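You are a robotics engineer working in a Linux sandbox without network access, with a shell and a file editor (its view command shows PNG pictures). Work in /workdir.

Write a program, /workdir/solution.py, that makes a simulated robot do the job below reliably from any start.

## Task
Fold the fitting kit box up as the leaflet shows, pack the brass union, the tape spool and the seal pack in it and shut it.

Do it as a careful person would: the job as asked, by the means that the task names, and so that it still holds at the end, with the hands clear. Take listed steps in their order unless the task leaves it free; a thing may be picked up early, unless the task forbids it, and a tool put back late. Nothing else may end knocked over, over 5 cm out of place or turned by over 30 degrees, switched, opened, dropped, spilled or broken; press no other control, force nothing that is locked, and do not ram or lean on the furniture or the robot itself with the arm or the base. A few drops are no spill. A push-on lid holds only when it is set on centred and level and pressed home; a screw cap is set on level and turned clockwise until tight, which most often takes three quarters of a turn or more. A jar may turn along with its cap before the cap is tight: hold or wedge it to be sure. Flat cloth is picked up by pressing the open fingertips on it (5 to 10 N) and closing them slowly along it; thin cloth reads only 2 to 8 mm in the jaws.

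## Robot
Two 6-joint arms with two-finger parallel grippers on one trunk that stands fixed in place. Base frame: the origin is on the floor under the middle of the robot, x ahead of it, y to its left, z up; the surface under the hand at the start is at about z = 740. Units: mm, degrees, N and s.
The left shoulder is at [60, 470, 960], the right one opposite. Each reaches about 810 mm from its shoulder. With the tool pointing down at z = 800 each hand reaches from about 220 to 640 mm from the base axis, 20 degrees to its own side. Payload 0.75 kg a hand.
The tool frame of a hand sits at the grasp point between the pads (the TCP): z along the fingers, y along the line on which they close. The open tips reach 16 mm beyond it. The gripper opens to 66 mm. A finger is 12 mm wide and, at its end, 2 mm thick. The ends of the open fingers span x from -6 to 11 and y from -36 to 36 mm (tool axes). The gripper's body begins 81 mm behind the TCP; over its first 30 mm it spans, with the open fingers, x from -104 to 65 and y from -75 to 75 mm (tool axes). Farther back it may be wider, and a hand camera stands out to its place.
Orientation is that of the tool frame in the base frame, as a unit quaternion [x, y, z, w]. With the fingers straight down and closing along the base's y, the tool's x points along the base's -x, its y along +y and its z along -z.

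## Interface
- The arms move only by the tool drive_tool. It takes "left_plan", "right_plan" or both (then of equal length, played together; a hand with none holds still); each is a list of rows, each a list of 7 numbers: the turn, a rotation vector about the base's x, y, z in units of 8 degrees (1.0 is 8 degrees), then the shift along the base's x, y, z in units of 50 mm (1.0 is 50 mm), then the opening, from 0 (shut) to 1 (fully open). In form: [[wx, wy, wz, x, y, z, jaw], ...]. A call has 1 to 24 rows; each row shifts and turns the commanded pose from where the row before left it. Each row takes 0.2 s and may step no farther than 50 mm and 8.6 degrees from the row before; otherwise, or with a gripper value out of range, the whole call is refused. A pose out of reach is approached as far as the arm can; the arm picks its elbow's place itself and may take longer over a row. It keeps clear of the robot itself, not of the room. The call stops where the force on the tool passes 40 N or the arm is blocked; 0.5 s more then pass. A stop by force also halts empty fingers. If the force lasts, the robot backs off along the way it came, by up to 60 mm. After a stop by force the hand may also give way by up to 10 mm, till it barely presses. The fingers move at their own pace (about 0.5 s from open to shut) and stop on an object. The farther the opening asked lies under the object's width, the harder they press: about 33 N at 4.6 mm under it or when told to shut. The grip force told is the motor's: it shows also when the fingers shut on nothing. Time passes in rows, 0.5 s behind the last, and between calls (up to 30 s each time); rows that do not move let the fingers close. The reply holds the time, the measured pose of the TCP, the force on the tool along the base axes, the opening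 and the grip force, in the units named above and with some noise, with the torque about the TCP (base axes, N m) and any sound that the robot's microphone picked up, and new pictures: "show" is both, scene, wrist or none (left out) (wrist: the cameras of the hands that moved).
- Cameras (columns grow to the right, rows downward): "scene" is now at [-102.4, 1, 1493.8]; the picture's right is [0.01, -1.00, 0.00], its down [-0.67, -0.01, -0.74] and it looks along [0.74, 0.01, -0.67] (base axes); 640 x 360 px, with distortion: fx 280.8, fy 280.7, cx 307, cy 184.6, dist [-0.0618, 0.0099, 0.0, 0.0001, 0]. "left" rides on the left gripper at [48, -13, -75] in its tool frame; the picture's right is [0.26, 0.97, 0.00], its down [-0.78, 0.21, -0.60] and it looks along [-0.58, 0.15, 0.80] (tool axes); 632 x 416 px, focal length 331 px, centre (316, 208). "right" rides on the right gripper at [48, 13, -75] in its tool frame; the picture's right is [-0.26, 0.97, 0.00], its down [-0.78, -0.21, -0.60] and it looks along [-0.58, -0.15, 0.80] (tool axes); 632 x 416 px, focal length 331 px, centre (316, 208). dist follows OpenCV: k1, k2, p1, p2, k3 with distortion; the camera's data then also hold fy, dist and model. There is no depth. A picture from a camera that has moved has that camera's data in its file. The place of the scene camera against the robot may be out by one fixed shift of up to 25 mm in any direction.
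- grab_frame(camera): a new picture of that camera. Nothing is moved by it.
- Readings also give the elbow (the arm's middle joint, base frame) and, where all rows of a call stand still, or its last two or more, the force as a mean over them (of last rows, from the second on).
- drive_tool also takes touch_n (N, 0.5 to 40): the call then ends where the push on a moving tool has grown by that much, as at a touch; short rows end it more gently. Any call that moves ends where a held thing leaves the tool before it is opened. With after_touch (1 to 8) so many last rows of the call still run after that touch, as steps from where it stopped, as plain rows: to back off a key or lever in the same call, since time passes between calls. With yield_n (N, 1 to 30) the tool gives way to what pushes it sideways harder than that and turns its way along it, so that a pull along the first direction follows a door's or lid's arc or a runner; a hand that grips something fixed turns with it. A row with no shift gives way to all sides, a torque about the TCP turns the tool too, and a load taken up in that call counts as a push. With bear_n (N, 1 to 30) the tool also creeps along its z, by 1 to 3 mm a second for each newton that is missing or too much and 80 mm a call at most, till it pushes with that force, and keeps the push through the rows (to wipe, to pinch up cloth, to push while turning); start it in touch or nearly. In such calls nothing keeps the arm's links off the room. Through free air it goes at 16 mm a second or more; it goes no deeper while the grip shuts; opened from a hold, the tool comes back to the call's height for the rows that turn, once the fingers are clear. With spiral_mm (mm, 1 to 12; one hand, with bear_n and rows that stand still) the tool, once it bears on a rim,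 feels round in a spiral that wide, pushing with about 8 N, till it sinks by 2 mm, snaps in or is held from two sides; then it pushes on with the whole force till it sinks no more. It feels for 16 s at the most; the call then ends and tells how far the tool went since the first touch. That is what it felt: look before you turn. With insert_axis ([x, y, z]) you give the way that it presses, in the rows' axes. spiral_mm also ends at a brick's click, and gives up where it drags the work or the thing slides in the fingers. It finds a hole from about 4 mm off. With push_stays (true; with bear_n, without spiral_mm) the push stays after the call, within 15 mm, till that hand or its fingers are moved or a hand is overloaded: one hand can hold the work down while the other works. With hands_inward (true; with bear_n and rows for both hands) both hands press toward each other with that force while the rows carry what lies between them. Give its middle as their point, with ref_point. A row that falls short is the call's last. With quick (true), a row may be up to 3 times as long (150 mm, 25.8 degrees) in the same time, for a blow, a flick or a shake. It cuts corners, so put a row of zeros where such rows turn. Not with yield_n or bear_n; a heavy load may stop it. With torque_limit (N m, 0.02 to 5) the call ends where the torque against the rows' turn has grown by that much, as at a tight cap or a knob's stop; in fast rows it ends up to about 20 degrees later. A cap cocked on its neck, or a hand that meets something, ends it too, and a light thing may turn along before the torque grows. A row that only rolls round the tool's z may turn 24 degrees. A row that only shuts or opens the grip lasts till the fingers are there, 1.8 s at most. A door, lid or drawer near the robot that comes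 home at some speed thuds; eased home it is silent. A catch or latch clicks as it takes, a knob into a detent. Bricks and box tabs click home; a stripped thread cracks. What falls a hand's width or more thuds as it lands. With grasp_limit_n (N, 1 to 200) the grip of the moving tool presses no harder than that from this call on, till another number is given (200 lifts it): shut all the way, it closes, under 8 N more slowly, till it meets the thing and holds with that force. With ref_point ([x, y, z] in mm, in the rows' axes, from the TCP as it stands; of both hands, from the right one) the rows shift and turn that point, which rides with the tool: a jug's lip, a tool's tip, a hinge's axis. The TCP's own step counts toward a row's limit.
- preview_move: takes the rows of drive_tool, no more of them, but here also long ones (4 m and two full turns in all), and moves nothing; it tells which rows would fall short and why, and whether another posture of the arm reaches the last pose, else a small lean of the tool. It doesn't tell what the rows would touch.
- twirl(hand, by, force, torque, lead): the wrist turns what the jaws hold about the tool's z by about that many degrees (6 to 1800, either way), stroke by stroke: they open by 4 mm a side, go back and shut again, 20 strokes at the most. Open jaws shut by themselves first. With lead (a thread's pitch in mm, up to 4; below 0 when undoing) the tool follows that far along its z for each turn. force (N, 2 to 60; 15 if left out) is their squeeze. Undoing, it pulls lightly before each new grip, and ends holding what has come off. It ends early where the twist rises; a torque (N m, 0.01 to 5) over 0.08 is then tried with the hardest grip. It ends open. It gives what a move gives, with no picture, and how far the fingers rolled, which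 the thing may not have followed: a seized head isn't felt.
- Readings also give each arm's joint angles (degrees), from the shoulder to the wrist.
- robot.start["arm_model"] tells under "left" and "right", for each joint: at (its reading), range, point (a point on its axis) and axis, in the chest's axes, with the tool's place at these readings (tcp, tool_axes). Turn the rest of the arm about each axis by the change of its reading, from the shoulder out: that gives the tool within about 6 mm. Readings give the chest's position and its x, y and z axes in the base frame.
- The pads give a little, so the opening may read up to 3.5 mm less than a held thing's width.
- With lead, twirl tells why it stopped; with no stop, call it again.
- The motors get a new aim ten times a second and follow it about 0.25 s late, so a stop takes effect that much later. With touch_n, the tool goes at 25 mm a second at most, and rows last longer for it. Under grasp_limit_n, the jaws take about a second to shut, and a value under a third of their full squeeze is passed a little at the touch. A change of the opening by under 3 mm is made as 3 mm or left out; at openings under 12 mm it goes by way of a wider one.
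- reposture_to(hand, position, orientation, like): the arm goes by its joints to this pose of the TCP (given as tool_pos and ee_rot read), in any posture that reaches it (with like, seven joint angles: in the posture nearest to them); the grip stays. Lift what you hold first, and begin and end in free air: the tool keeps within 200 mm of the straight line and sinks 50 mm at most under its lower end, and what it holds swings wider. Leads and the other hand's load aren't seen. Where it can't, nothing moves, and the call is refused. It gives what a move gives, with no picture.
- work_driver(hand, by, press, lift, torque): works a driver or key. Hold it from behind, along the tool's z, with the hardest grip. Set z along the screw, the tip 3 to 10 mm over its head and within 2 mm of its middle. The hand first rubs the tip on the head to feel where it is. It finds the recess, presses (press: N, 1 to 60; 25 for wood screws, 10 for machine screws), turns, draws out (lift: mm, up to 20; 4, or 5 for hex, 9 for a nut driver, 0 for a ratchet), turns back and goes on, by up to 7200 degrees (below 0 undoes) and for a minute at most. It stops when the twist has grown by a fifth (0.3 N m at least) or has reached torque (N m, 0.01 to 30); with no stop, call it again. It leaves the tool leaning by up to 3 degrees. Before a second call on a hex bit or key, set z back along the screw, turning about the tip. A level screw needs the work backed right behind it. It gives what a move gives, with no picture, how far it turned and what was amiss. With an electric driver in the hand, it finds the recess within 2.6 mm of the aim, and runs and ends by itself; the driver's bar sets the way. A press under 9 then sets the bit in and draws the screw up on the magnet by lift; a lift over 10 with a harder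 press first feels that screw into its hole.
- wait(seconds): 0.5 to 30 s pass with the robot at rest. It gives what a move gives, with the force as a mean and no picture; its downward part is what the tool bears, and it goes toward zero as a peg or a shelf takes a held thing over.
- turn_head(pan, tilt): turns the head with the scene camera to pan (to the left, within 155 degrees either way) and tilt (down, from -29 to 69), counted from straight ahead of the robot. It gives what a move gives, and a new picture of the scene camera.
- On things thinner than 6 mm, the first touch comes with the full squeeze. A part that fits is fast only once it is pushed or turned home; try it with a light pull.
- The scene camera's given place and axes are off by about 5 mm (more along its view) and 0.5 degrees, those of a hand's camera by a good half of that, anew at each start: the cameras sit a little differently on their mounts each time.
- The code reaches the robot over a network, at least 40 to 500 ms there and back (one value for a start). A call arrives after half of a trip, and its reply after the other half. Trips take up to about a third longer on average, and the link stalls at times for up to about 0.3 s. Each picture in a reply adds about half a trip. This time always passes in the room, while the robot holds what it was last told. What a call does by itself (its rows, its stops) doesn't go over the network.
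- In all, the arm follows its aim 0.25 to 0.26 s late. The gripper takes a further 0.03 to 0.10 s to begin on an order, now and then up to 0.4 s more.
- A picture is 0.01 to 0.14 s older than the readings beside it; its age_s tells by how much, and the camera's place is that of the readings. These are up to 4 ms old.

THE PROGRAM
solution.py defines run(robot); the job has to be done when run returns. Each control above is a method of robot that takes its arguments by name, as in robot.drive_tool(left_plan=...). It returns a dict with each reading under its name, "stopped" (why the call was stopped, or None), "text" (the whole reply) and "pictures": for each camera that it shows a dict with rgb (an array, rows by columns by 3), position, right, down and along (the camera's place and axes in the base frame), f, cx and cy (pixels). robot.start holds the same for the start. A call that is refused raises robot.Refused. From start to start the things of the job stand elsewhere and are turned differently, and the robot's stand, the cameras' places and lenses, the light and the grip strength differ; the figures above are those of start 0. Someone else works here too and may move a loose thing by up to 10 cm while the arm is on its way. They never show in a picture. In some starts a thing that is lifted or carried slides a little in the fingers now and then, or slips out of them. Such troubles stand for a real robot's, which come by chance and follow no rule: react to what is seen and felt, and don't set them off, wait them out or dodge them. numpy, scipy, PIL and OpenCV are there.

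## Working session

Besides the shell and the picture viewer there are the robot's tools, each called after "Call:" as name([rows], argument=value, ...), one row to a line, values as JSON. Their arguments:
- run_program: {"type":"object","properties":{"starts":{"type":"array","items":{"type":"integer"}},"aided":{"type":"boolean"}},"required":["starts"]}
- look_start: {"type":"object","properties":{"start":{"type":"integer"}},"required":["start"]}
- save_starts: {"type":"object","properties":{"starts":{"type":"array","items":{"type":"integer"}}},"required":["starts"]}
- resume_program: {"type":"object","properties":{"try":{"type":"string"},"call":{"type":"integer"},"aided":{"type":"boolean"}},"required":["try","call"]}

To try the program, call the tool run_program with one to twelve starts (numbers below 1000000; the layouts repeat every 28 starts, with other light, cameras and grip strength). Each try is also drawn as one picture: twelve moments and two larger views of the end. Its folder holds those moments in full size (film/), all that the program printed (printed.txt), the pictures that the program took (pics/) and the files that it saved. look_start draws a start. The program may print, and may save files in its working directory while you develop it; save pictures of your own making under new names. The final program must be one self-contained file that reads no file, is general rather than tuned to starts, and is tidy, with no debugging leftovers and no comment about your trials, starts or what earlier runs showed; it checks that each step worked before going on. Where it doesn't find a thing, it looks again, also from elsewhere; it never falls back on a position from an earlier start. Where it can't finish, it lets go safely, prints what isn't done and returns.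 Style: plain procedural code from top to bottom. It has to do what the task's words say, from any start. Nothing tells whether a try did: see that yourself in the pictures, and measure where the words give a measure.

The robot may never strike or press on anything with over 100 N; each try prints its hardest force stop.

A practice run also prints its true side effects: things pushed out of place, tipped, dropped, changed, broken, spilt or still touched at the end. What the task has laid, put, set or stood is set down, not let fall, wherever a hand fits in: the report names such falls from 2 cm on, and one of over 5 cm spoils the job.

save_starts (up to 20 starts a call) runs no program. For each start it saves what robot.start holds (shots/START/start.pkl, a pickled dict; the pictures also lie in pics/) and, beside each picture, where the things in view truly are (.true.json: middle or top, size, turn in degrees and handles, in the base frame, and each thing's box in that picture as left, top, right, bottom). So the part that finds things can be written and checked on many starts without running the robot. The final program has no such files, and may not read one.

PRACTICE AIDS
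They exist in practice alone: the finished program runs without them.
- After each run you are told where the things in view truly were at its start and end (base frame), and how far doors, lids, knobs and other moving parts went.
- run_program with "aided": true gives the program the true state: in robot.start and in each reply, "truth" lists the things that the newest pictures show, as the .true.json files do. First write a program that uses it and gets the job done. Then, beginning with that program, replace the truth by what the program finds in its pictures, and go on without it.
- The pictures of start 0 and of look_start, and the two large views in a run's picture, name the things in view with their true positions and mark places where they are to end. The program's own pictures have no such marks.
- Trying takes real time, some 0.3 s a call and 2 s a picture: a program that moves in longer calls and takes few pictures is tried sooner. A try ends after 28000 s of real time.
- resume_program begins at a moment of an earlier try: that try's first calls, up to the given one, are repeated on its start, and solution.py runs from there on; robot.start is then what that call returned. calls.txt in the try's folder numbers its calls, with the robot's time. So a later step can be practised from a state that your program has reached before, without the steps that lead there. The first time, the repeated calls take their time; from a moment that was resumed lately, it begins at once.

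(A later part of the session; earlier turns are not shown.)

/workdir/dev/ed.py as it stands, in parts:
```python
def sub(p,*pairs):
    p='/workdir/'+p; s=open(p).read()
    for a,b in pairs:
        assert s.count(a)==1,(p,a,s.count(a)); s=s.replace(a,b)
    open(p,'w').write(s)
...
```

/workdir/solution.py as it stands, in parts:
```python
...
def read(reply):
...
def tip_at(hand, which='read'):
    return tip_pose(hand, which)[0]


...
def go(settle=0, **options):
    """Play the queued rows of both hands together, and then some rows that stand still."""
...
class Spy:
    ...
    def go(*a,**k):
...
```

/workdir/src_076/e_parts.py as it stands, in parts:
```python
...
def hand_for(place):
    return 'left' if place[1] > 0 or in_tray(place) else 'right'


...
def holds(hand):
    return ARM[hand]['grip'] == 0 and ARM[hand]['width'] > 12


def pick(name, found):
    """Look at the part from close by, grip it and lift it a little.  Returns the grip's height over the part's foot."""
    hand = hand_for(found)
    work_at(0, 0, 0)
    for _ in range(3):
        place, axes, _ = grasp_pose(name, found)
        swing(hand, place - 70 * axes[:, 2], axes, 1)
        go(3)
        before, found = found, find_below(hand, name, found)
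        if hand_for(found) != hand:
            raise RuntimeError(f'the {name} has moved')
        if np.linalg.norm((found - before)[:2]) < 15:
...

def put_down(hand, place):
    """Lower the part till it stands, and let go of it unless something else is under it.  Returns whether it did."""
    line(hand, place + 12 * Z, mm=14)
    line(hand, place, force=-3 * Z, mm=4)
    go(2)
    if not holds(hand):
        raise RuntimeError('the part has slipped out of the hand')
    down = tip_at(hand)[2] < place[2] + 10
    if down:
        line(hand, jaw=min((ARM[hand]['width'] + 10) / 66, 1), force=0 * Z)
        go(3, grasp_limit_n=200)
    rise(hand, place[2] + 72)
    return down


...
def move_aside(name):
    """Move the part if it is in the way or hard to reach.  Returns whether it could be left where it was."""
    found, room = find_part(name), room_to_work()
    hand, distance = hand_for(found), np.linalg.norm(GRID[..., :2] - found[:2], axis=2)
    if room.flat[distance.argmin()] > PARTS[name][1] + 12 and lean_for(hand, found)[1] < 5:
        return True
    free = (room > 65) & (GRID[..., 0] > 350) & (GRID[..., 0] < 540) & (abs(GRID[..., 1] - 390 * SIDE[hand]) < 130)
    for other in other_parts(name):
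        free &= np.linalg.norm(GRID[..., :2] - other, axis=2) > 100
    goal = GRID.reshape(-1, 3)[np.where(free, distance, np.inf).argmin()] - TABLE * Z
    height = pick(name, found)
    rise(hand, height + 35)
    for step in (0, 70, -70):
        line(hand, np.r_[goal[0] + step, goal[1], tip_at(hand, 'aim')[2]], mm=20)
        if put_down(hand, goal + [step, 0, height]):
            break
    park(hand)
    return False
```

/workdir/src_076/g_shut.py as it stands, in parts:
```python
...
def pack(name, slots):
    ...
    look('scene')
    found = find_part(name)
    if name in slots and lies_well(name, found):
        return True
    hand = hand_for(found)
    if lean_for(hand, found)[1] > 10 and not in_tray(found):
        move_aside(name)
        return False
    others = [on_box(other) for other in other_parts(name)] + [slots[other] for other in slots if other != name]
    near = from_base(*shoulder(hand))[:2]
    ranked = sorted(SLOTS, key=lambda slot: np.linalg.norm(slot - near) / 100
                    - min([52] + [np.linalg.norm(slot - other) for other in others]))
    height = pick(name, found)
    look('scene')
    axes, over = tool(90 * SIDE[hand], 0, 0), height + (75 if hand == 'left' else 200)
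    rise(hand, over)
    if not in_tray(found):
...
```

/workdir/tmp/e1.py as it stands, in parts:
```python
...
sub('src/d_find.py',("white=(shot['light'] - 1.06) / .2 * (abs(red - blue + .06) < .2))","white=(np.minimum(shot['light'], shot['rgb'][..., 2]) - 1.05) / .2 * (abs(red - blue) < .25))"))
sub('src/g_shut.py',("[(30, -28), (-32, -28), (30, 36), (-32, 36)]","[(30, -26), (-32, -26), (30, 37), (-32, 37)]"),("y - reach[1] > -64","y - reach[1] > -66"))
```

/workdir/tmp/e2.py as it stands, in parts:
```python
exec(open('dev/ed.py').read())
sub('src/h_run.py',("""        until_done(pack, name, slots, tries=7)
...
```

```bash
cd /workdir; cat > tmp/e3.py <<'E'
exec(open('dev/ed.py').read())
sub('src/e_parts.py',("""def put_down(hand, place):
    \"\"\"Lower the part till it stands, and let go of it unless something else is under it.  Returns whether it did.\"\"\"
""","""def check_hold(hand):
    if not holds(hand):
        raise RuntimeError('the part has slipped out of the hand')


def put_down(hand, place):
    \"\"\"Lower the part till it stands, and let go of it unless something else is under it.  Returns whether it did.\"\"\"
    check_hold(hand)
"""),("""    go(2)
    if not holds(hand):
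        raise RuntimeError('the part has slipped out of the hand')
""","""    go(2)
    check_hold(hand)
"""),("""tip_at(hand, 'aim')[2]], mm=20)
""","""tip_at(hand, 'aim')[2]], mm=20)
        go()
"""))
sub('src/g_shut.py',("""    hand = hand_for(found)
    if lean_for""","""    slots.pop(name, None)  # a part counts as packed only once it has been set down
    hand = hand_for(found)
    if lean_for"""),("[slots[other] for other in slots if other != name]","list(slots.values())"))
E
python3 tmp/e3.py; diff -r src_075 src; python3 dev/build.py final; python3 -m pyflakes solution.py 2>&1 | head; awk 'length>125' solution.py; md5sum solution.py; rm -rf src_077; cp -r src src_077
```

```text
diff -r src_075/c_see.py src/c_see.py
152c152,153
<     colours = top_view(shot, rgb)[(GRID[..., 0] > 310) & (GRID[..., 0] < 700)]
---
>     off_box = np.linalg.norm(GRID[..., :2] - EST['state'][:2], axis=2) > 110  # the box may hold white parts
>     colours = top_view(shot, rgb)[(GRID[..., 0] > 310) & (GRID[..., 0] < 700) & off_box]
diff -r src_075/d_find.py src/d_find.py
17c17
<                 white=(shot['light'] - 1.06) / .2 * (abs(red - blue + .06) < .2))
---
>                 white=(np.minimum(shot['light'], shot['rgb'][..., 2]) - 1.05) / .2 * (abs(red - blue) < .25))
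diff -r src_075/e_parts.py src/e_parts.py
75a76,80
> def check_hold(hand):
>     if not holds(hand):
>         raise RuntimeError('the part has slipped out of the hand')
> 
> 
77a83
>     check_hold(hand)
81,82c87
<     if not holds(hand):
<         raise RuntimeError('the part has slipped out of the hand')
---
>     check_hold(hand)
140a146
>         go()
diff -r src_075/g_shut.py src/g_shut.py
5c5
< SLOTS = np.array([(30, -28), (-32, -28), (30, 36), (-32, 36)])  # clear of the wings and the flap
---
> SLOTS = np.array([(30, -26), (-32, -26), (30, 37), (-32, 37)])  # clear of the wings and the flap
12c12
<     return abs(x) + reach[0] < 71 and y - reach[1] > -64 and y + reach[1] < 80
---
>     return abs(x) + reach[0] < 71 and y - reach[1] > -66 and y + reach[1] < 80
20a21
>     slots.pop(name, None)  # a part counts as packed only once it has been set down
25c26
<     others = [on_box(other) for other in other_parts(name)] + [slots[other] for other in slots if other != name]
---
>     others = [on_box(other) for other in other_parts(name)] + list(slots.values())
diff -r src_075/h_run.py src/h_run.py
71c71,75
<         until_done(pack, name, slots, tries=7)
---
>         try:
>             until_done(pack, name, slots, tries=7)
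>         except RuntimeError:
>             if not in_tray(find_part(name)):  # a part close to a wall may still let the lid shut
>                 raise
python3.13: No module named pyflakes
f4547af8061aaab03477dae8333f0f69  solution.py
```

Call:
run_program(starts=[3020,3021,3022,3023,3024,3025,3026,3027,3028,3029,3058,3063])

```text
start 3020: the program ran to its end; ended at 745 s after 348 calls; force stops 0; side effects: none; picture: runs/077_start3020/film.png
truly, at the start (base frame, mm): fitting kit box middle [395.0, 72.0, 741.0], turned -175.0 degrees; brass union middle [505.0, 430.0, 752.0], turned 146.0 degrees; fitting kit box inside top [396.0, 70.0, 743.0], turned -175.0 degrees; tape spool middle [321.0, 335.0, 749.0], turned -91.0 degrees; seal pack middle [501.0, -303.0, 751.0], turned -62.0 degrees; fitting kit box right back ear middle [299.0, -45.0, 741.0], turned to 0.0 degrees (shut 90.0, open 0.0); fitting kit box back wall middle [406.0, -35.0, 741.0], turned to -0.0 degrees (shut 90.0, open 0.0); fitting kit box right lid wing middle [319.0, -149.0, 741.0], turned to 0.0 degrees (shut 90.0, open 0.0); fitting kit box lid middle [415.0, -137.0, 741.0], turned to 0.0 degrees (shut 90.0, open 0.0); fitting kit box right side middle [289.0, 62.0, 741.0], turned to -0.0 degrees (shut 90.0, open 0.0); fitting kit box left back ear middle [512.0, -25.0, 741.0], turned to 0.0 degrees (shut 90.0, open 0.0); fitting kit box left lid wing middle [512.0, -131.0, 741.0], turned to 0.0 degrees (shut 90.0, open 0.0); fitting kit box inner wall middle [380.0, 236.0, 741.0], turned to 0.0 degrees (shut 90.0, open 0.0); fitting kit box lid flap middle [424.0, -234.0, 741.0], turned to 0.0 degrees (shut 90.0, open 0.0); fitting kit box wall top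 middle [383.0, 207.0, 741.0], turned to -0.0 degrees (shut 90.0, open 0.0); fitting kit box left side middle [502.0, 82.0, 741.0], turned to -0.0 degrees (shut 90.0, open 0.0)
truly, at the end (base frame, mm): fitting kit box middle [382.0, 11.0, 741.0], turned -179.0 degrees; brass union middle [352.0, 39.0, 755.0], turned 61.0 degrees; fitting kit box inside top [382.0, 9.0, 743.0], turned -179.0 degrees; tape spool middle [414.0, 38.0, 752.0], turned -168.0 degrees; seal pack middle [352.0, -26.0, 754.0], turned 90.0 degrees; fitting kit box wall top middle [382.0, 89.0, 793.0], turned to 88.7 degrees (shut 90.0, open 0.0); fitting kit box front wall middle [382.0, 92.0, 767.0], turned to 89.4 degrees (shut 90.0, open 0.0); fitting kit box inner wall middle [382.0, 85.0, 767.0], turned to 90.5 degrees (shut 90.0, open 0.0); fitting kit box back wall middle [383.0, -72.0, 767.0], turned to 87.7 degrees (shut 90.0, open 0.0); fitting kit box right back ear middle [330.0, -68.0, 767.0], turned to 89.5 degrees (shut 90.0, open 0.0); fitting kit box lid middle [382.0, 4.0, 789.0], turned to 94.8 degrees (shut 90.0, open 0.0); fitting kit box right side middle [301.0, 10.0, 767.0], turned to 89.7 degrees (shut 90.0, open 0.0); fitting kit box right lid wing middle [307.0, 5.0, 769.0], turned to 93.8 degrees (shut 90.0, open 0.0); fitting kit box left side middle [464.0, 11.0, 767.0], turned to 89.7 degrees (shut 90.0, open 0.0)
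truly, parts that move: fitting kit box right back ear turns from 90 (shut) to 0 (open) degrees: 0 at the start, -44.5 to 153.7 on the way, 89.5 at the end; fitting kit box back wall turns from 90 (shut) to 0 (open) degrees: -0 at the start, -2.8 to 90.5 on the way, 87.7 at the end; fitting kit box right lid wing turns from 90 (shut) to 0 (open) degrees: 0 at the start, 0 to 158.3 on the way, 93.8 at the end; fitting kit box lid turns from 90 (shut) to 0 (open) degrees: 0 at the start, -1.5 to 94.8 on the way, 94.8 at the end; fitting kit box right side turns from 90 (shut) to 0 (open) degrees: -0 at the start, -0 to 150.9 on the way, 89.7 at the end; fitting kit box left back ear turns from 90 (shut) to 0 (open) degrees: 0 at the start, -32.2 to 153.7 on the way, 89.6 at the end; fitting kit box left lid wing turns from 90 (shut) to 0 (open) degrees: 0 at the start, 0 to 152 on the way, 91.2 at the end; fitting kit box inner wall turns from 90 (shut) to 0 (open) degrees: 0 at the start, -0.4 to 109.9 on the way, 90.5 at the end
The box is folded, packed and shut.

start 3021: the program ran to its end; ended at 930 s after 384 calls; force stops 0; side effects: none; picture: runs/077_start3021/film.png
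truly, at the start (base frame, mm): fitting kit box middle [485.0, 13.0, 741.0], turned 168.0 degrees; brass union middle [369.0, 277.0, 752.0], turned -63.0 degrees; fitting kit box inside top [485.0, 11.0, 743.0], turned 168.0 degrees; tape spool middle [674.0, 222.0, 749.0], turned -153.0 degrees; seal pack middle [389.0, -405.0, 751.0], turned 72.0 degrees; fitting kit box right back ear middle [359.0, -70.0, 741.0], turned to 0.0 degrees (shut 90.0, open 0.0); fitting kit box right lid wing middle [348.0, -176.0, 741.0], turned to 0.0 degrees (shut 90.0, open 0.0); fitting kit box right front ear middle [402.0, 140.0, 741.0], turned to -0.0 degrees (shut 90.0, open 0.0); fitting kit box back wall middle [464.0, -92.0, 741.0], turned to -0.0 degrees (shut 90.0, open 0.0); fitting kit box lid middle [443.0, -192.0, 741.0], turned to 0.0 degrees (shut 90.0, open 0.0); fitting kit box inner wall middle [518.0, 174.0, 741.0], turned to -0.0 degrees (shut 90.0, open 0.0); fitting kit box right side middle [380.0, 34.0, 741.0], turned to -0.0 degrees (shut 90.0, open 0.0); fitting kit box wall top middle [513.0, 146.0, 741.0], turned to -0.0 degrees (shut 90.0, open 0.0); fitting kit box front wall middle [507.0, 118.0, 741.0], turned to -0.0 degrees (shut 90.0, open 0.0); fitting kit box lid flap middle [424.0, -288.0, 741.0], turned to 0.0 degrees (shut 90.0, open 0.0); fitting kit box left lid wing middle [537.0, -215.0, 741.0], turned to 0.0 degrees (shut 90.0, open 0.0)
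truly, at the end (base frame, mm): fitting kit box middle [385.0, 13.0, 741.0], turned -177.0 degrees; brass union middle [352.0, 40.0, 755.0], turned -129.0 degrees; fitting kit box inside top [385.0, 11.0, 743.0], turned -177.0 degrees; tape spool middle [413.0, 41.0, 752.0], turned 130.0 degrees; seal pack middle [355.0, -27.0, 754.0], turned 92.0 degrees; fitting kit box wall top middle [380.0, 91.0, 793.0], turned to 87.7 degrees (shut 90.0, open 0.0); fitting kit box front wall middle [380.0, 94.0, 767.0], turned to 89.4 degrees (shut 90.0, open 0.0); fitting kit box inner wall middle [381.0, 87.0, 768.0], turned to 91.5 degrees (shut 90.0, open 0.0); fitting kit box back wall middle [389.0, -70.0, 767.0], turned to 87.9 degrees (shut 90.0, open 0.0); fitting kit box lid middle [385.0, 6.0, 789.0], turned to 94.6 degrees (shut 90.0, open 0.0); fitting kit box right side middle [303.0, 8.0, 767.0], turned to 89.7 degrees (shut 90.0, open 0.0); fitting kit box right lid wing middle [309.0, 4.0, 769.0], turned to 93.3 degrees (shut 90.0, open 0.0); fitting kit box left side middle [466.0, 17.0, 767.0], turned to 89.7 degrees (shut 90.0, open 0.0); box leaflet middle [760.0, -79.0, 873.0], turned -99.0 degrees
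truly, parts that move: fitting kit box right back ear turns from 90 (shut) to 0 (open) degrees: 0 at the start, -43.1 to 154.2 on the way, 89.8 at the end; fitting kit box right lid wing turns from 90 (shut) to 0 (open) degrees: 0 at the start, 0 to 158.5 on the way, 93.3 at the end; fitting kit box right front ear turns from 90 (shut) to 0 (open) degrees: -0 at the start, -43.1 to 153.5 on the way, 89.6 at the end; fitting kit box back wall turns from 90 (shut) to 0 (open) degrees: -0 at the start, -2.7 to 90.5 on the way, 87.9 at the end; fitting kit box lid turns from 90 (shut) to 0 (open) degrees: 0 at the start, -1.4 to 94.7 on the way, 94.6 at the end; fitting kit box inner wall turns from 90 (shut) to 0 (open) degrees: -0 at the start, -0 to 110.7 on the way, 91.5 at the end; fitting kit box right side turns from 90 (shut) to 0 (open) degrees: -0 at the start, -0 to 150.5 on the way, 89.7 at the end; fitting kit box wall top turns from 90 (shut) to 0 (open) degrees: -0 at the start, -0 to 92.9 on the way, 87.7 at the end
The box is folded, packed and shut.

start 3022: the program ran to its end; ended at 866 s after 331 calls; force stops 0; side effects: none; picture: runs/077_start3022/film.png
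truly, at the start (base frame, mm): fitting kit box middle [436.0, 149.0, 741.0], turned -177.0 degrees; brass union middle [541.0, 429.0, 752.0], turned -99.0 degrees; fitting kit box inside top [436.0, 147.0, 743.0], turned -177.0 degrees; tape spool middle [402.0, 417.0, 749.0], turned 62.0 degrees; seal pack middle [376.0, -369.0, 751.0], turned 155.0 degrees; fitting kit box inner wall middle [427.0, 313.0, 741.0], turned to -0.0 degrees (shut 90.0, open 0.0); fitting kit box wall top middle [429.0, 285.0, 741.0], turned to -0.0 degrees (shut 90.0, open 0.0); fitting kit box front wall middle [430.0, 256.0, 741.0], turned to -0.0 degrees (shut 90.0, open 0.0); fitting kit box left front ear middle [537.0, 262.0, 741.0], turned to -0.0 degrees (shut 90.0, open 0.0); fitting kit box right front ear middle [323.0, 251.0, 741.0], turned to -0.0 degrees (shut 90.0, open 0.0); fitting kit box right lid wing middle [350.0, -68.0, 741.0], turned to 0.0 degrees (shut 90.0, open 0.0); fitting kit box right back ear middle [334.0, 37.0, 741.0], turned to 0.0 degrees (shut 90.0, open 0.0); fitting kit box lid middle [447.0, -60.0, 741.0], turned to 0.0 degrees (shut 90.0, open 0.0); fitting kit box left side middle [543.0, 154.0, 741.0], turned to -0.0 degrees (shut 90.0, open 0.0); fitting kit box back wall middle [441.0, 42.0, 741.0], turned to -0.0 degrees (shut 90.0, open 0.0); fitting kit box right side middle [329.0, 143.0, 741.0], turned to -0.0 degrees (shut 90.0, open 0.0)
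truly, at the end (base frame, mm): fitting kit box middle [394.0, 9.0, 741.0], turned -177.0 degrees; brass union middle [361.0, 32.0, 755.0], turned 178.0 degrees; fitting kit box inside top [394.0, 7.0, 743.0], turned -177.0 degrees; tape spool middle [423.0, 37.0, 752.0], turned -16.0 degrees; seal pack middle [365.0, -31.0, 754.0], turned -88.0 degrees; fitting kit box wall top middle [390.0, 87.0, 793.0], turned to 89.6 degrees (shut 90.0, open 0.0); fitting kit box front wall middle [390.0, 90.0, 767.0], turned to 89.4 degrees (shut 90.0, open 0.0); fitting kit box inner wall middle [390.0, 83.0, 767.0], turned to 89.6 degrees (shut 90.0, open 0.0); fitting kit box back wall middle [399.0, -74.0, 767.0], turned to 87.6 degrees (shut 90.0, open 0.0); fitting kit box lid middle [395.0, 2.0, 790.0], turned to 93.9 degrees (shut 90.0, open 0.0); fitting kit box right side middle [313.0, 4.0, 767.0], turned to 89.6 degrees (shut 90.0, open 0.0); fitting kit box right lid wing middle [319.0, 0.0, 771.0], turned to 94.8 degrees (shut 90.0, open 0.0); fitting kit box left side middle [476.0, 13.0, 767.0], turned to 89.6 degrees (shut 90.0, open 0.0); box leaflet middle [730.0, 94.0, 873.0], turned -80.0 degrees
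truly, parts that move: fitting kit box inner wall turns from 90 (shut) to 0 (open) degrees: -0 at the start, -0 to 109.6 on the way, 89.6 at the end; fitting kit box wall top turns from 90 (shut) to 0 (open) degrees: -0 at the start, -0 to 97.7 on the way, 89.6 at the end; fitting kit box front wall turns from 90 (shut) to 0 (open) degrees: -0 at the start, -0.1 to 90.5 on the way, 89.4 at the end; fitting kit box left front ear turns from 90 (shut) to 0 (open) degrees: -0 at the start, -33.5 to 154 on the way, 89.6 at the end; fitting kit box right front ear turns from 90 (shut) to 0 (open) degrees: -0 at the start, -39.9 to 153.4 on the way, 89.6 at the end; fitting kit box right lid wing turns from 90 (shut) to 0 (open) degrees: 0 at the start, 0 to 159.5 on the way, 94.8 at the end; fitting kit box right back ear turns from 90 (shut) to 0 (open) degrees: 0 at the start, -39.9 to 153.5 on the way, 89.5 at the end; fitting kit box lid turns from 90 (shut) to 0 (open) degrees: 0 at the start, -1.4 to 94.2 on the way, 93.9 at the end
The box is folded, packed and shut.

start 3023: the program ran to its end; ended at 844 s after 355 calls; force stops 0; side effects: none; picture: runs/077_start3023/film.png
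truly, at the start (base frame, mm): fitting kit box middle [436.0, 106.0, 741.0], turned -165.0 degrees; brass union middle [448.0, 377.0, 752.0], turned -83.0 degrees; fitting kit box inside top [437.0, 104.0, 743.0], turned -165.0 degrees; tape spool middle [586.0, 318.0, 749.0], turned 7.0 degrees; seal pack middle [526.0, -326.0, 751.0], turned 179.0 degrees; fitting kit box right back ear middle [361.0, -25.0, 741.0], turned to 0.0 degrees (shut 90.0, open 0.0); fitting kit box inner wall middle [394.0, 265.0, 741.0], turned to -0.0 degrees (shut 90.0, open 0.0); fitting kit box wall top middle [401.0, 238.0, 741.0], turned to -0.0 degrees (shut 90.0, open 0.0); fitting kit box right front ear middle [305.0, 182.0, 741.0], turned to -0.0 degrees (shut 90.0, open 0.0); fitting kit box front wall middle [409.0, 210.0, 741.0], turned to -0.0 degrees (shut 90.0, open 0.0); fitting kit box right side middle [333.0, 79.0, 741.0], turned to -0.0 degrees (shut 90.0, open 0.0); fitting kit box right lid wing middle [398.0, -124.0, 741.0], turned to 0.0 degrees (shut 90.0, open 0.0); fitting kit box back wall middle [464.0, 2.0, 741.0], turned to -0.0 degrees (shut 90.0, open 0.0); fitting kit box left front ear middle [512.0, 238.0, 741.0], turned to -0.0 degrees (shut 90.0, open 0.0); fitting kit box lid middle [490.0, -96.0, 741.0], turned to 0.0 degrees (shut 90.0, open 0.0); fitting kit box left side middle [540.0, 134.0, 741.0], turned to -0.0 degrees (shut 90.0, open 0.0)
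truly, at the end (base frame, mm): fitting kit box middle [386.0, 14.0, 741.0], turned -178.0 degrees; brass union middle [353.0, 42.0, 755.0], turned -167.0 degrees; fitting kit box inside top [386.0, 12.0, 743.0], turned -178.0 degrees; tape spool middle [416.0, 49.0, 752.0], turned -65.0 degrees; seal pack middle [358.0, -25.0, 754.0], turned -89.0 degrees; fitting kit box wall top middle [383.0, 93.0, 793.0], turned to 89.0 degrees (shut 90.0, open 0.0); fitting kit box front wall middle [383.0, 96.0, 767.0], turned to 89.4 degrees (shut 90.0, open 0.0); fitting kit box inner wall middle [383.0, 89.0, 767.0], turned to 90.2 degrees (shut 90.0, open 0.0); fitting kit box back wall middle [389.0, -69.0, 767.0], turned to 87.6 degrees (shut 90.0, open 0.0); fitting kit box lid middle [386.0, 7.0, 790.0], turned to 93.9 degrees (shut 90.0, open 0.0); fitting kit box right side middle [305.0, 11.0, 767.0], turned to 90.7 degrees (shut 90.0, open 0.0); fitting kit box left side middle [468.0, 17.0, 767.0], turned to 89.7 degrees (shut 90.0, open 0.0)
truly, parts that move: fitting kit box right back ear turns from 90 (shut) to 0 (open) degrees: 0 at the start, -58.6 to 153.6 on the way, 89.5 at the end; fitting kit box inner wall turns from 90 (shut) to 0 (open) degrees: -0 at the start, -0 to 109.5 on the way, 90.2 at the end; fitting kit box wall top turns from 90 (shut) to 0 (open) degrees: -0 at the start, -0 to 96.8 on the way, 89 at the end; fitting kit box right front ear turns from 90 (shut) to 0 (open) degrees: -0 at the start, -58.7 to 153.5 on the way, 89.6 at the end; fitting kit box front wall turns from 90 (shut) to 0 (open) degrees: -0 at the start, -0.1 to 90.5 on the way, 89.4 at the end; fitting kit box right side turns from 90 (shut) to 0 (open) degrees: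 -0 at the start, -0 to 154.8 on the way, 90.7 at the end; fitting kit box right lid wing turns from 90 (shut) to 0 (open) degrees: 0 at the start, 0 to 163.2 on the way, 96.1 at the end; fitting kit box back wall turns from 90 (shut) to 0 (open) degrees: -0 at the start, -2.7 to 90.5 on the way, 87.6 at the end
The box is folded, packed and shut.

start 3024: the program ran to its end; ended at 752 s after 334 calls; force stops 0; side effects: none; picture: runs/077_start3024/film.png
truly, at the start (base frame, mm): fitting kit box middle [427.0, 121.0, 741.0], turned -162.0 degrees; brass union middle [558.0, 373.0, 752.0], turned -15.0 degrees; fitting kit box inside top [428.0, 120.0, 743.0], turned -162.0 degrees; tape spool middle [355.0, 453.0, 749.0], turned 117.0 degrees; seal pack middle [548.0, -278.0, 751.0], turned -93.0 degrees; fitting kit box right back ear middle [358.0, -13.0, 741.0], turned to 0.0 degrees (shut 90.0, open 0.0); fitting kit box right lid wing middle [400.0, -111.0, 741.0], turned to 0.0 degrees (shut 90.0, open 0.0); fitting kit box inner wall middle [377.0, 278.0, 741.0], turned to -0.0 degrees (shut 90.0, open 0.0); fitting kit box back wall middle [460.0, 19.0, 741.0], turned to -0.0 degrees (shut 90.0, open 0.0); fitting kit box right side middle [325.0, 89.0, 741.0], turned to -0.0 degrees (shut 90.0, open 0.0); fitting kit box wall top middle [386.0, 251.0, 741.0], turned to -0.0 degrees (shut 90.0, open 0.0); fitting kit box lid middle [491.0, -78.0, 741.0], turned to 0.0 degrees (shut 90.0, open 0.0); fitting kit box front wall middle [395.0, 224.0, 741.0], turned to -0.0 degrees (shut 90.0, open 0.0); fitting kit box left front ear middle [496.0, 256.0, 741.0], turned to -0.0 degrees (shut 90.0, open 0.0); fitting kit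 box lid flap middle [520.0, -171.0, 741.0], turned to 0.0 degrees (shut 90.0, open 0.0); fitting kit box right front ear middle [293.0, 191.0, 741.0], turned to -0.0 degrees (shut 90.0, open 0.0)
truly, at the end (base frame, mm): fitting kit box middle [383.0, 12.0, 741.0], turned 180.0 degrees; brass union middle [353.0, 39.0, 755.0], turned -95.0 degrees; fitting kit box inside top [383.0, 10.0, 743.0], turned 180.0 degrees; tape spool middle [413.0, 36.0, 752.0], turned 24.0 degrees; seal pack middle [351.0, -25.0, 754.0], turned -91.0 degrees; fitting kit box wall top middle [383.0, 90.0, 793.0], turned to 89.6 degrees (shut 90.0, open 0.0); fitting kit box front wall middle [383.0, 93.0, 767.0], turned to 89.4 degrees (shut 90.0, open 0.0); fitting kit box inner wall middle [383.0, 86.0, 767.0], turned to 89.6 degrees (shut 90.0, open 0.0); fitting kit box back wall middle [383.0, -71.0, 767.0], turned to 87.7 degrees (shut 90.0, open 0.0); fitting kit box lid middle [383.0, 5.0, 789.0], turned to 94.7 degrees (shut 90.0, open 0.0); fitting kit box right side middle [301.0, 12.0, 767.0], turned to 89.7 degrees (shut 90.0, open 0.0); fitting kit box right lid wing middle [307.0, 7.0, 770.0], turned to 93.8 degrees (shut 90.0, open 0.0); fitting kit box left side middle [465.0, 11.0, 767.0], turned to 89.7 degrees (shut 90.0, open 0.0)
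truly, parts that move: fitting kit box right back ear turns from 90 (shut) to 0 (open) degrees: 0 at the start, -42.6 to 153.7 on the way, 89.5 at the end; fitting kit box right lid wing turns from 90 (shut) to 0 (open) degrees: 0 at the start, 0 to 158.3 on the way, 93.8 at the end; fitting kit box inner wall turns from 90 (shut) to 0 (open) degrees: -0 at the start, -0.1 to 109.2 on the way, 89.6 at the end; fitting kit box back wall turns from 90 (shut) to 0 (open) degrees: -0 at the start, -2.7 to 90.5 on the way, 87.7 at the end; fitting kit box right side turns from 90 (shut) to 0 (open) degrees: -0 at the start, -0 to 150.4 on the way, 89.7 at the end; fitting kit box wall top turns from 90 (shut) to 0 (open) degrees: -0 at the start, -0 to 97.2 on the way, 89.6 at the end; fitting kit box lid turns from 90 (shut) to 0 (open) degrees: 0 at the start, -3.4 to 94.7 on the way, 94.7 at the end; fitting kit box front wall turns from 90 (shut) to 0 (open) degrees: -0 at the start, -0.1 to 90.5 on the way, 89.4 at the end
The box is folded, packed and shut.

start 3025: the program ran to its end; ended at 875 s after 340 calls; force stops 0; side effects: none; picture: runs/077_start3025/film.png
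truly, at the start (base frame, mm): fitting kit box middle [391.0, 172.0, 741.0], turned -168.0 degrees; brass union middle [458.0, 434.0, 752.0], turned 34.0 degrees; fitting kit box inside top [391.0, 171.0, 743.0], turned -168.0 degrees; tape spool middle [288.0, 491.0, 749.0], turned 81.0 degrees; seal pack middle [378.0, -278.0, 751.0], turned 87.0 degrees; fitting kit box inner wall middle [355.0, 333.0, 741.0], turned to -0.0 degrees (shut 90.0, open 0.0); fitting kit box wall top middle [361.0, 305.0, 741.0], turned to -0.0 degrees (shut 90.0, open 0.0); fitting kit box right back ear middle [309.0, 45.0, 741.0], turned to 0.0 degrees (shut 90.0, open 0.0); fitting kit box front wall middle [367.0, 277.0, 741.0], turned to -0.0 degrees (shut 90.0, open 0.0); fitting kit box right lid wing middle [342.0, -56.0, 741.0], turned to 0.0 degrees (shut 90.0, open 0.0); fitting kit box left front ear middle [472.0, 300.0, 741.0], turned to -0.0 degrees (shut 90.0, open 0.0); fitting kit box back wall middle [414.0, 68.0, 741.0], turned to -0.0 degrees (shut 90.0, open 0.0); fitting kit box right side middle [286.0, 149.0, 741.0], turned to -0.0 degrees (shut 90.0, open 0.0); fitting kit box right front ear middle [263.0, 254.0, 741.0], turned to -0.0 degrees (shut 90.0, open 0.0); fitting kit box lid middle [436.0, -32.0, 741.0], turned to 0.0 degrees (shut 90.0, open 0.0); fitting kit box lid flap middle [457.0, -127.0, 741.0], turned to 0.0 degrees (shut 90.0, open 0.0)
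truly, at the end (base frame, mm): fitting kit box middle [377.0, 10.0, 741.0], turned -179.0 degrees; brass union middle [347.0, 42.0, 755.0], turned -49.0 degrees; fitting kit box inside top [377.0, 8.0, 743.0], turned -179.0 degrees; tape spool middle [407.0, 38.0, 752.0], turned -13.0 degrees; seal pack middle [345.0, -31.0, 754.0], turned 89.0 degrees; fitting kit box wall top middle [377.0, 88.0, 793.0], turned to 88.7 degrees (shut 90.0, open 0.0); fitting kit box front wall middle [377.0, 92.0, 767.0], turned to 89.4 degrees (shut 90.0, open 0.0); fitting kit box inner wall middle [377.0, 84.0, 767.0], turned to 90.5 degrees (shut 90.0, open 0.0); fitting kit box back wall middle [378.0, -73.0, 767.0], turned to 87.7 degrees (shut 90.0, open 0.0); fitting kit box lid middle [377.0, 3.0, 790.0], turned to 94.0 degrees (shut 90.0, open 0.0); fitting kit box right side middle [296.0, 9.0, 767.0], turned to 89.7 degrees (shut 90.0, open 0.0); fitting kit box left side middle [459.0, 10.0, 767.0], turned to 89.7 degrees (shut 90.0, open 0.0); box leaflet middle [740.0, 72.0, 873.0], turned -77.0 degrees
truly, parts that move: fitting kit box inner wall turns from 90 (shut) to 0 (open) degrees: -0 at the start, -0 to 110.2 on the way, 90.5 at the end; fitting kit box wall top turns from 90 (shut) to 0 (open) degrees: -0 at the start, -0 to 96.8 on the way, 88.7 at the end; fitting kit box right back ear turns from 90 (shut) to 0 (open) degrees: 0 at the start, -46.2 to 153.7 on the way, 89.5 at the end; fitting kit box front wall turns from 90 (shut) to 0 (open) degrees: -0 at the start, -0.1 to 90.5 on the way, 89.4 at the end; fitting kit box right lid wing turns from 90 (shut) to 0 (open) degrees: 0 at the start, 0 to 164.7 on the way, 95.7 at the end; fitting kit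 box left front ear turns from 90 (shut) to 0 (open) degrees: -0 at the start, -70.1 to 154.2 on the way, 89.6 at the end; fitting kit box back wall turns from 90 (shut) to 0 (open) degrees: -0 at the start, -2.7 to 90.5 on the way, 87.7 at the end; fitting kit box right side turns from 90 (shut) to 0 (open) degrees: -0 at the start, -0 to 151.3 on the way, 89.7 at the end
The box is folded, packed and shut.

start 3026: the program ran to its end; ended at 797 s after 361 calls; force stops 0; side effects: none; picture: runs/077_start3026/film.png
truly, at the start (base frame, mm): fitting kit box middle [462.0, 145.0, 741.0], turned 177.0 degrees; brass union middle [398.0, 356.0, 752.0], turned 130.0 degrees; fitting kit box inside top [462.0, 143.0, 743.0], turned 177.0 degrees; tape spool middle [334.0, 432.0, 749.0], turned -8.0 degrees; seal pack middle [406.0, -334.0, 751.0], turned 31.0 degrees; fitting kit box right front ear middle [360.0, 257.0, 741.0], turned to -0.0 degrees (shut 90.0, open 0.0); fitting kit box inner wall middle [470.0, 309.0, 741.0], turned to -0.0 degrees (shut 90.0, open 0.0); fitting kit box wall top middle [469.0, 281.0, 741.0], turned to -0.0 degrees (shut 90.0, open 0.0); fitting kit box front wall middle [467.0, 252.0, 741.0], turned to -0.0 degrees (shut 90.0, open 0.0); fitting kit box right back ear middle [350.0, 43.0, 741.0], turned to 0.0 degrees (shut 90.0, open 0.0); fitting kit box right lid wing middle [356.0, -63.0, 741.0], turned to 0.0 degrees (shut 90.0, open 0.0); fitting kit box right side middle [355.0, 150.0, 741.0], turned to -0.0 degrees (shut 90.0, open 0.0); fitting kit box back wall middle [457.0, 38.0, 741.0], turned to -0.0 degrees (shut 90.0, open 0.0); fitting kit box lid middle [453.0, -64.0, 741.0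], turned to 0.0 degrees (shut 90.0, open 0.0); fitting kit box left front ear middle [574.0, 247.0, 741.0], turned to -0.0 degrees (shut 90.0, open 0.0); fitting kit box lid flap middle [448.0, -162.0, 741.0], turned to 0.0 degrees (shut 90.0, open 0.0)
truly, at the end (base frame, mm): fitting kit box middle [392.0, 10.0, 741.0], turned -177.0 degrees; brass union middle [360.0, 35.0, 755.0], turned 54.0 degrees; fitting kit box inside top [392.0, 9.0, 743.0], turned -177.0 degrees; tape spool middle [421.0, 40.0, 752.0], turned -87.0 degrees; seal pack middle [364.0, -32.0, 754.0], turned 93.0 degrees; fitting kit box wall top middle [387.0, 89.0, 793.0], turned to 89.3 degrees (shut 90.0, open 0.0); fitting kit box front wall middle [387.0, 92.0, 767.0], turned to 89.4 degrees (shut 90.0, open 0.0); fitting kit box inner wall middle [387.0, 85.0, 767.0], turned to 89.9 degrees (shut 90.0, open 0.0); fitting kit box back wall middle [396.0, -72.0, 767.0], turned to 87.7 degrees (shut 90.0, open 0.0); fitting kit box lid middle [392.0, 3.0, 790.0], turned to 94.1 degrees (shut 90.0, open 0.0); fitting kit box right side middle [310.0, 6.0, 767.0], turned to 89.7 degrees (shut 90.0, open 0.0); fitting kit box left side middle [473.0, 15.0, 767.0], turned to 89.7 degrees (shut 90.0, open 0.0)
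truly, parts that move: fitting kit box right front ear turns from 90 (shut) to 0 (open) degrees: -0 at the start, -38.3 to 154.1 on the way, 89.6 at the end; fitting kit box inner wall turns from 90 (shut) to 0 (open) degrees: -0 at the start, -0 to 109.9 on the way, 89.9 at the end; fitting kit box wall top turns from 90 (shut) to 0 (open) degrees: -0 at the start, -0 to 97.3 on the way, 89.3 at the end; fitting kit box front wall turns from 90 (shut) to 0 (open) degrees: -0 at the start, -0.1 to 90.5 on the way, 89.4 at the end; fitting kit box right back ear turns from 90 (shut) to 0 (open) degrees: 0 at the start, -38.2 to 153.8 on the way, 89.6 at the end; fitting kit box right lid wing turns from 90 (shut) to 0 (open) degrees: 0 at the start, 0 to 158.9 on the way, 94.2 at the end; fitting kit box right side turns from 90 (shut) to 0 (open) degrees: -0 at the start, -0 to 149.3 on the way, 89.7 at the end; fitting kit box back wall turns from 90 (shut) to 0 (open) degrees: -0 at the start, -2.6 to 90.5 on the way, 87.7 at the end
The box is folded, packed and shut.

start 3027: the program ran to its end; ended at 759 s after 335 calls; force stops 0; side effects: none; picture: runs/077_start3027/film.png
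truly, at the start (base frame, mm): fitting kit box middle [397.0, 87.0, 741.0], turned 158.0 degrees; brass union middle [585.0, 290.0, 752.0], turned -131.0 degrees; fitting kit box inside top [396.0, 85.0, 743.0], turned 158.0 degrees; tape spool middle [526.0, 367.0, 749.0], turned 108.0 degrees; seal pack middle [453.0, -349.0, 751.0], turned -64.0 degrees; fitting kit box back wall middle [356.0, -13.0, 741.0], turned to -0.0 degrees (shut 90.0, open 0.0); fitting kit box lid middle [317.0, -107.0, 741.0], turned to -0.0 degrees (shut 90.0, open 0.0); fitting kit box left lid wing middle [406.0, -147.0, 741.0], turned to 0.0 degrees (shut 90.0, open 0.0); fitting kit box left back ear middle [455.0, -53.0, 741.0], turned to 0.0 degrees (shut 90.0, open 0.0); fitting kit box right lid wing middle [227.0, -73.0, 741.0], turned to 0.0 degrees (shut 90.0, open 0.0); fitting kit box right back ear middle [257.0, 29.0, 741.0], turned to 0.0 degrees (shut 90.0, open 0.0); fitting kit box lid flap middle [280.0, -197.0, 741.0], turned to 0.0 degrees (shut 90.0, open 0.0); fitting kit box left side middle [496.0, 46.0, 741.0], turned to -0.0 degrees (shut 90.0, open 0.0); fitting kit box right front ear middle [339.0, 227.0, 741.0], turned to -0.0 degrees (shut 90.0, open 0.0); fitting kit box right side middle [298.0, 127.0, 741.0], turned to -0.0 degrees (shut 90.0, open 0.0); fitting kit box inner wall middle [460.0, 239.0, 741.0], turned to -0.0 degrees (shut 90.0, open 0.0)
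truly, at the end (base frame, mm): fitting kit box middle [388.0, 12.0, 741.0], turned -179.0 degrees; brass union middle [356.0, 43.0, 755.0], turned 160.0 degrees; fitting kit box inside top [388.0, 10.0, 743.0], turned -179.0 degrees; tape spool middle [418.0, 40.0, 752.0], turned 31.0 degrees; seal pack middle [358.0, -30.0, 754.0], turned 90.0 degrees; fitting kit box wall top middle [387.0, 90.0, 793.0], turned to 88.5 degrees (shut 90.0, open 0.0); fitting kit box front wall middle [387.0, 94.0, 767.0], turned to 89.4 degrees (shut 90.0, open 0.0); fitting kit box inner wall middle [387.0, 86.0, 768.0], turned to 90.7 degrees (shut 90.0, open 0.0); fitting kit box back wall middle [390.0, -71.0, 767.0], turned to 87.7 degrees (shut 90.0, open 0.0); fitting kit box lid middle [388.0, 5.0, 790.0], turned to 94.2 degrees (shut 90.0, open 0.0); fitting kit box right side middle [307.0, 10.0, 767.0], turned to 90.1 degrees (shut 90.0, open 0.0); fitting kit box left side middle [470.0, 13.0, 767.0], turned to 89.7 degrees (shut 90.0, open 0.0)
truly, parts that move: fitting kit box back wall turns from 90 (shut) to 0 (open) degrees: -0 at the start, -2.7 to 90.5 on the way, 87.7 at the end; fitting kit box lid turns from 90 (shut) to 0 (open) degrees: -0 at the start, -2.6 to 94.2 on the way, 94.2 at the end; fitting kit box left lid wing turns from 90 (shut) to 0 (open) degrees: 0 at the start, 0 to 155.1 on the way, 92.1 at the end; fitting kit box left back ear turns from 90 (shut) to 0 (open) degrees: 0 at the start, -35.8 to 153.7 on the way, 89.8 at the end; fitting kit box right lid wing turns from 90 (shut) to 0 (open) degrees: 0 at the start, 0 to 163.6 on the way, 95.8 at the end; fitting kit box right back ear turns from 90 (shut) to 0 (open) degrees: 0 at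 the start, -55.1 to 153.9 on the way, 89.6 at the end; fitting kit box lid flap turns from 90 (shut) to 0 (open) degrees: 0 at the start, -15.6 to 126.3 on the way, 85.5 at the end; fitting kit box left side turns from 90 (shut) to 0 (open) degrees: -0 at the start, -0 to 148.8 on the way, 89.7 at the end
The box is folded, packed and shut.

start 3028: the program ran to its end; ended at 769 s after 347 calls; force stops 0; side effects: none; picture: runs/077_start3028/film.png
truly, at the start (base frame, mm): fitting kit box middle [398.0, 68.0, 741.0], turned -176.0 degrees; brass union middle [304.0, 326.0, 752.0], turned -125.0 degrees; fitting kit box inside top [398.0, 66.0, 743.0], turned -176.0 degrees; tape spool middle [521.0, 303.0, 749.0], turned -133.0 degrees; seal pack middle [315.0, -339.0, 751.0], turned 154.0 degrees; fitting kit box right back ear middle [299.0, -46.0, 741.0], turned to 0.0 degrees (shut 90.0, open 0.0); fitting kit box right lid wing middle [316.0, -151.0, 741.0], turned to 0.0 degrees (shut 90.0, open 0.0); fitting kit box right side middle [291.0, 60.0, 741.0], turned to -0.0 degrees (shut 90.0, open 0.0); fitting kit box back wall middle [406.0, -39.0, 741.0], turned to -0.0 degrees (shut 90.0, open 0.0); fitting kit box lid middle [413.0, -141.0, 741.0], turned to 0.0 degrees (shut 90.0, open 0.0); fitting kit box right front ear middle [284.0, 168.0, 741.0], turned to -0.0 degrees (shut 90.0, open 0.0); fitting kit box front wall middle [391.0, 175.0, 741.0], turned to -0.0 degrees (shut 90.0, open 0.0); fitting kit box wall top middle [389.0, 204.0, 741.0], turned to -0.0 degrees (shut 90.0, open 0.0); fitting kit box inner wall middle [387.0, 232.0, 741.0], turned to -0.0 degrees (shut 90.0, open 0.0); fitting kit box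 lid flap middle [419.0, -238.0, 741.0], turned to 0.0 degrees (shut 90.0, open 0.0); fitting kit box left back ear middle [512.0, -31.0, 741.0], turned to 0.0 degrees (shut 90.0, open 0.0)
truly, at the end (base frame, mm): fitting kit box middle [384.0, 14.0, 741.0], turned -180.0 degrees; brass union middle [354.0, 45.0, 755.0], turned 178.0 degrees; fitting kit box inside top [384.0, 12.0, 743.0], turned -180.0 degrees; tape spool middle [414.0, 43.0, 752.0], turned 157.0 degrees; seal pack middle [354.0, -26.0, 754.0], turned -91.0 degrees; fitting kit box wall top middle [383.0, 92.0, 793.0], turned to 87.7 degrees (shut 90.0, open 0.0); fitting kit box front wall middle [383.0, 96.0, 767.0], turned to 89.4 degrees (shut 90.0, open 0.0); fitting kit box inner wall middle [383.0, 89.0, 768.0], turned to 91.5 degrees (shut 90.0, open 0.0); fitting kit box back wall middle [384.0, -69.0, 767.0], turned to 87.7 degrees (shut 90.0, open 0.0); fitting kit box lid middle [384.0, 7.0, 789.0], turned to 94.8 degrees (shut 90.0, open 0.0); fitting kit box right side middle [302.0, 13.0, 767.0], turned to 89.7 degrees (shut 90.0, open 0.0); fitting kit box left side middle [465.0, 14.0, 767.0], turned to 89.7 degrees (shut 90.0, open 0.0); box leaflet middle [754.0, -130.0, 873.0], turned -100.0 degrees
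truly, parts that move: fitting kit box right back ear turns from 90 (shut) to 0 (open) degrees: 0 at the start, -42.8 to 153.6 on the way, 89.5 at the end; fitting kit box right lid wing turns from 90 (shut) to 0 (open) degrees: 0 at the start, 0 to 164.6 on the way, 96 at the end; fitting kit box right side turns from 90 (shut) to 0 (open) degrees: -0 at the start, -0 to 150.4 on the way, 89.7 at the end; fitting kit box back wall turns from 90 (shut) to 0 (open) degrees: -0 at the start, -2.7 to 90.5 on the way, 87.7 at the end; fitting kit box lid turns from 90 (shut) to 0 (open) degrees: 0 at the start, -2.5 to 94.8 on the way, 94.8 at the end; fitting kit box right front ear turns from 90 (shut) to 0 (open) degrees: -0 at the start, -42.9 to 153.7 on the way, 89.6 at the end; fitting kit box front wall turns from 90 (shut) to 0 (open) degrees: -0 at the start, -0.1 to 90.5 on the way, 89.4 at the end; fitting kit box wall top turns from 90 (shut) to 0 (open) degrees: -0 at the start, -0 to 89.3 on the way, 87.7 at the end
The box is folded, packed and shut.

start 3029: the program ran to its end; ended at 800 s after 353 calls; force stops 0; side effects: none; picture: runs/077_start3029/film.png
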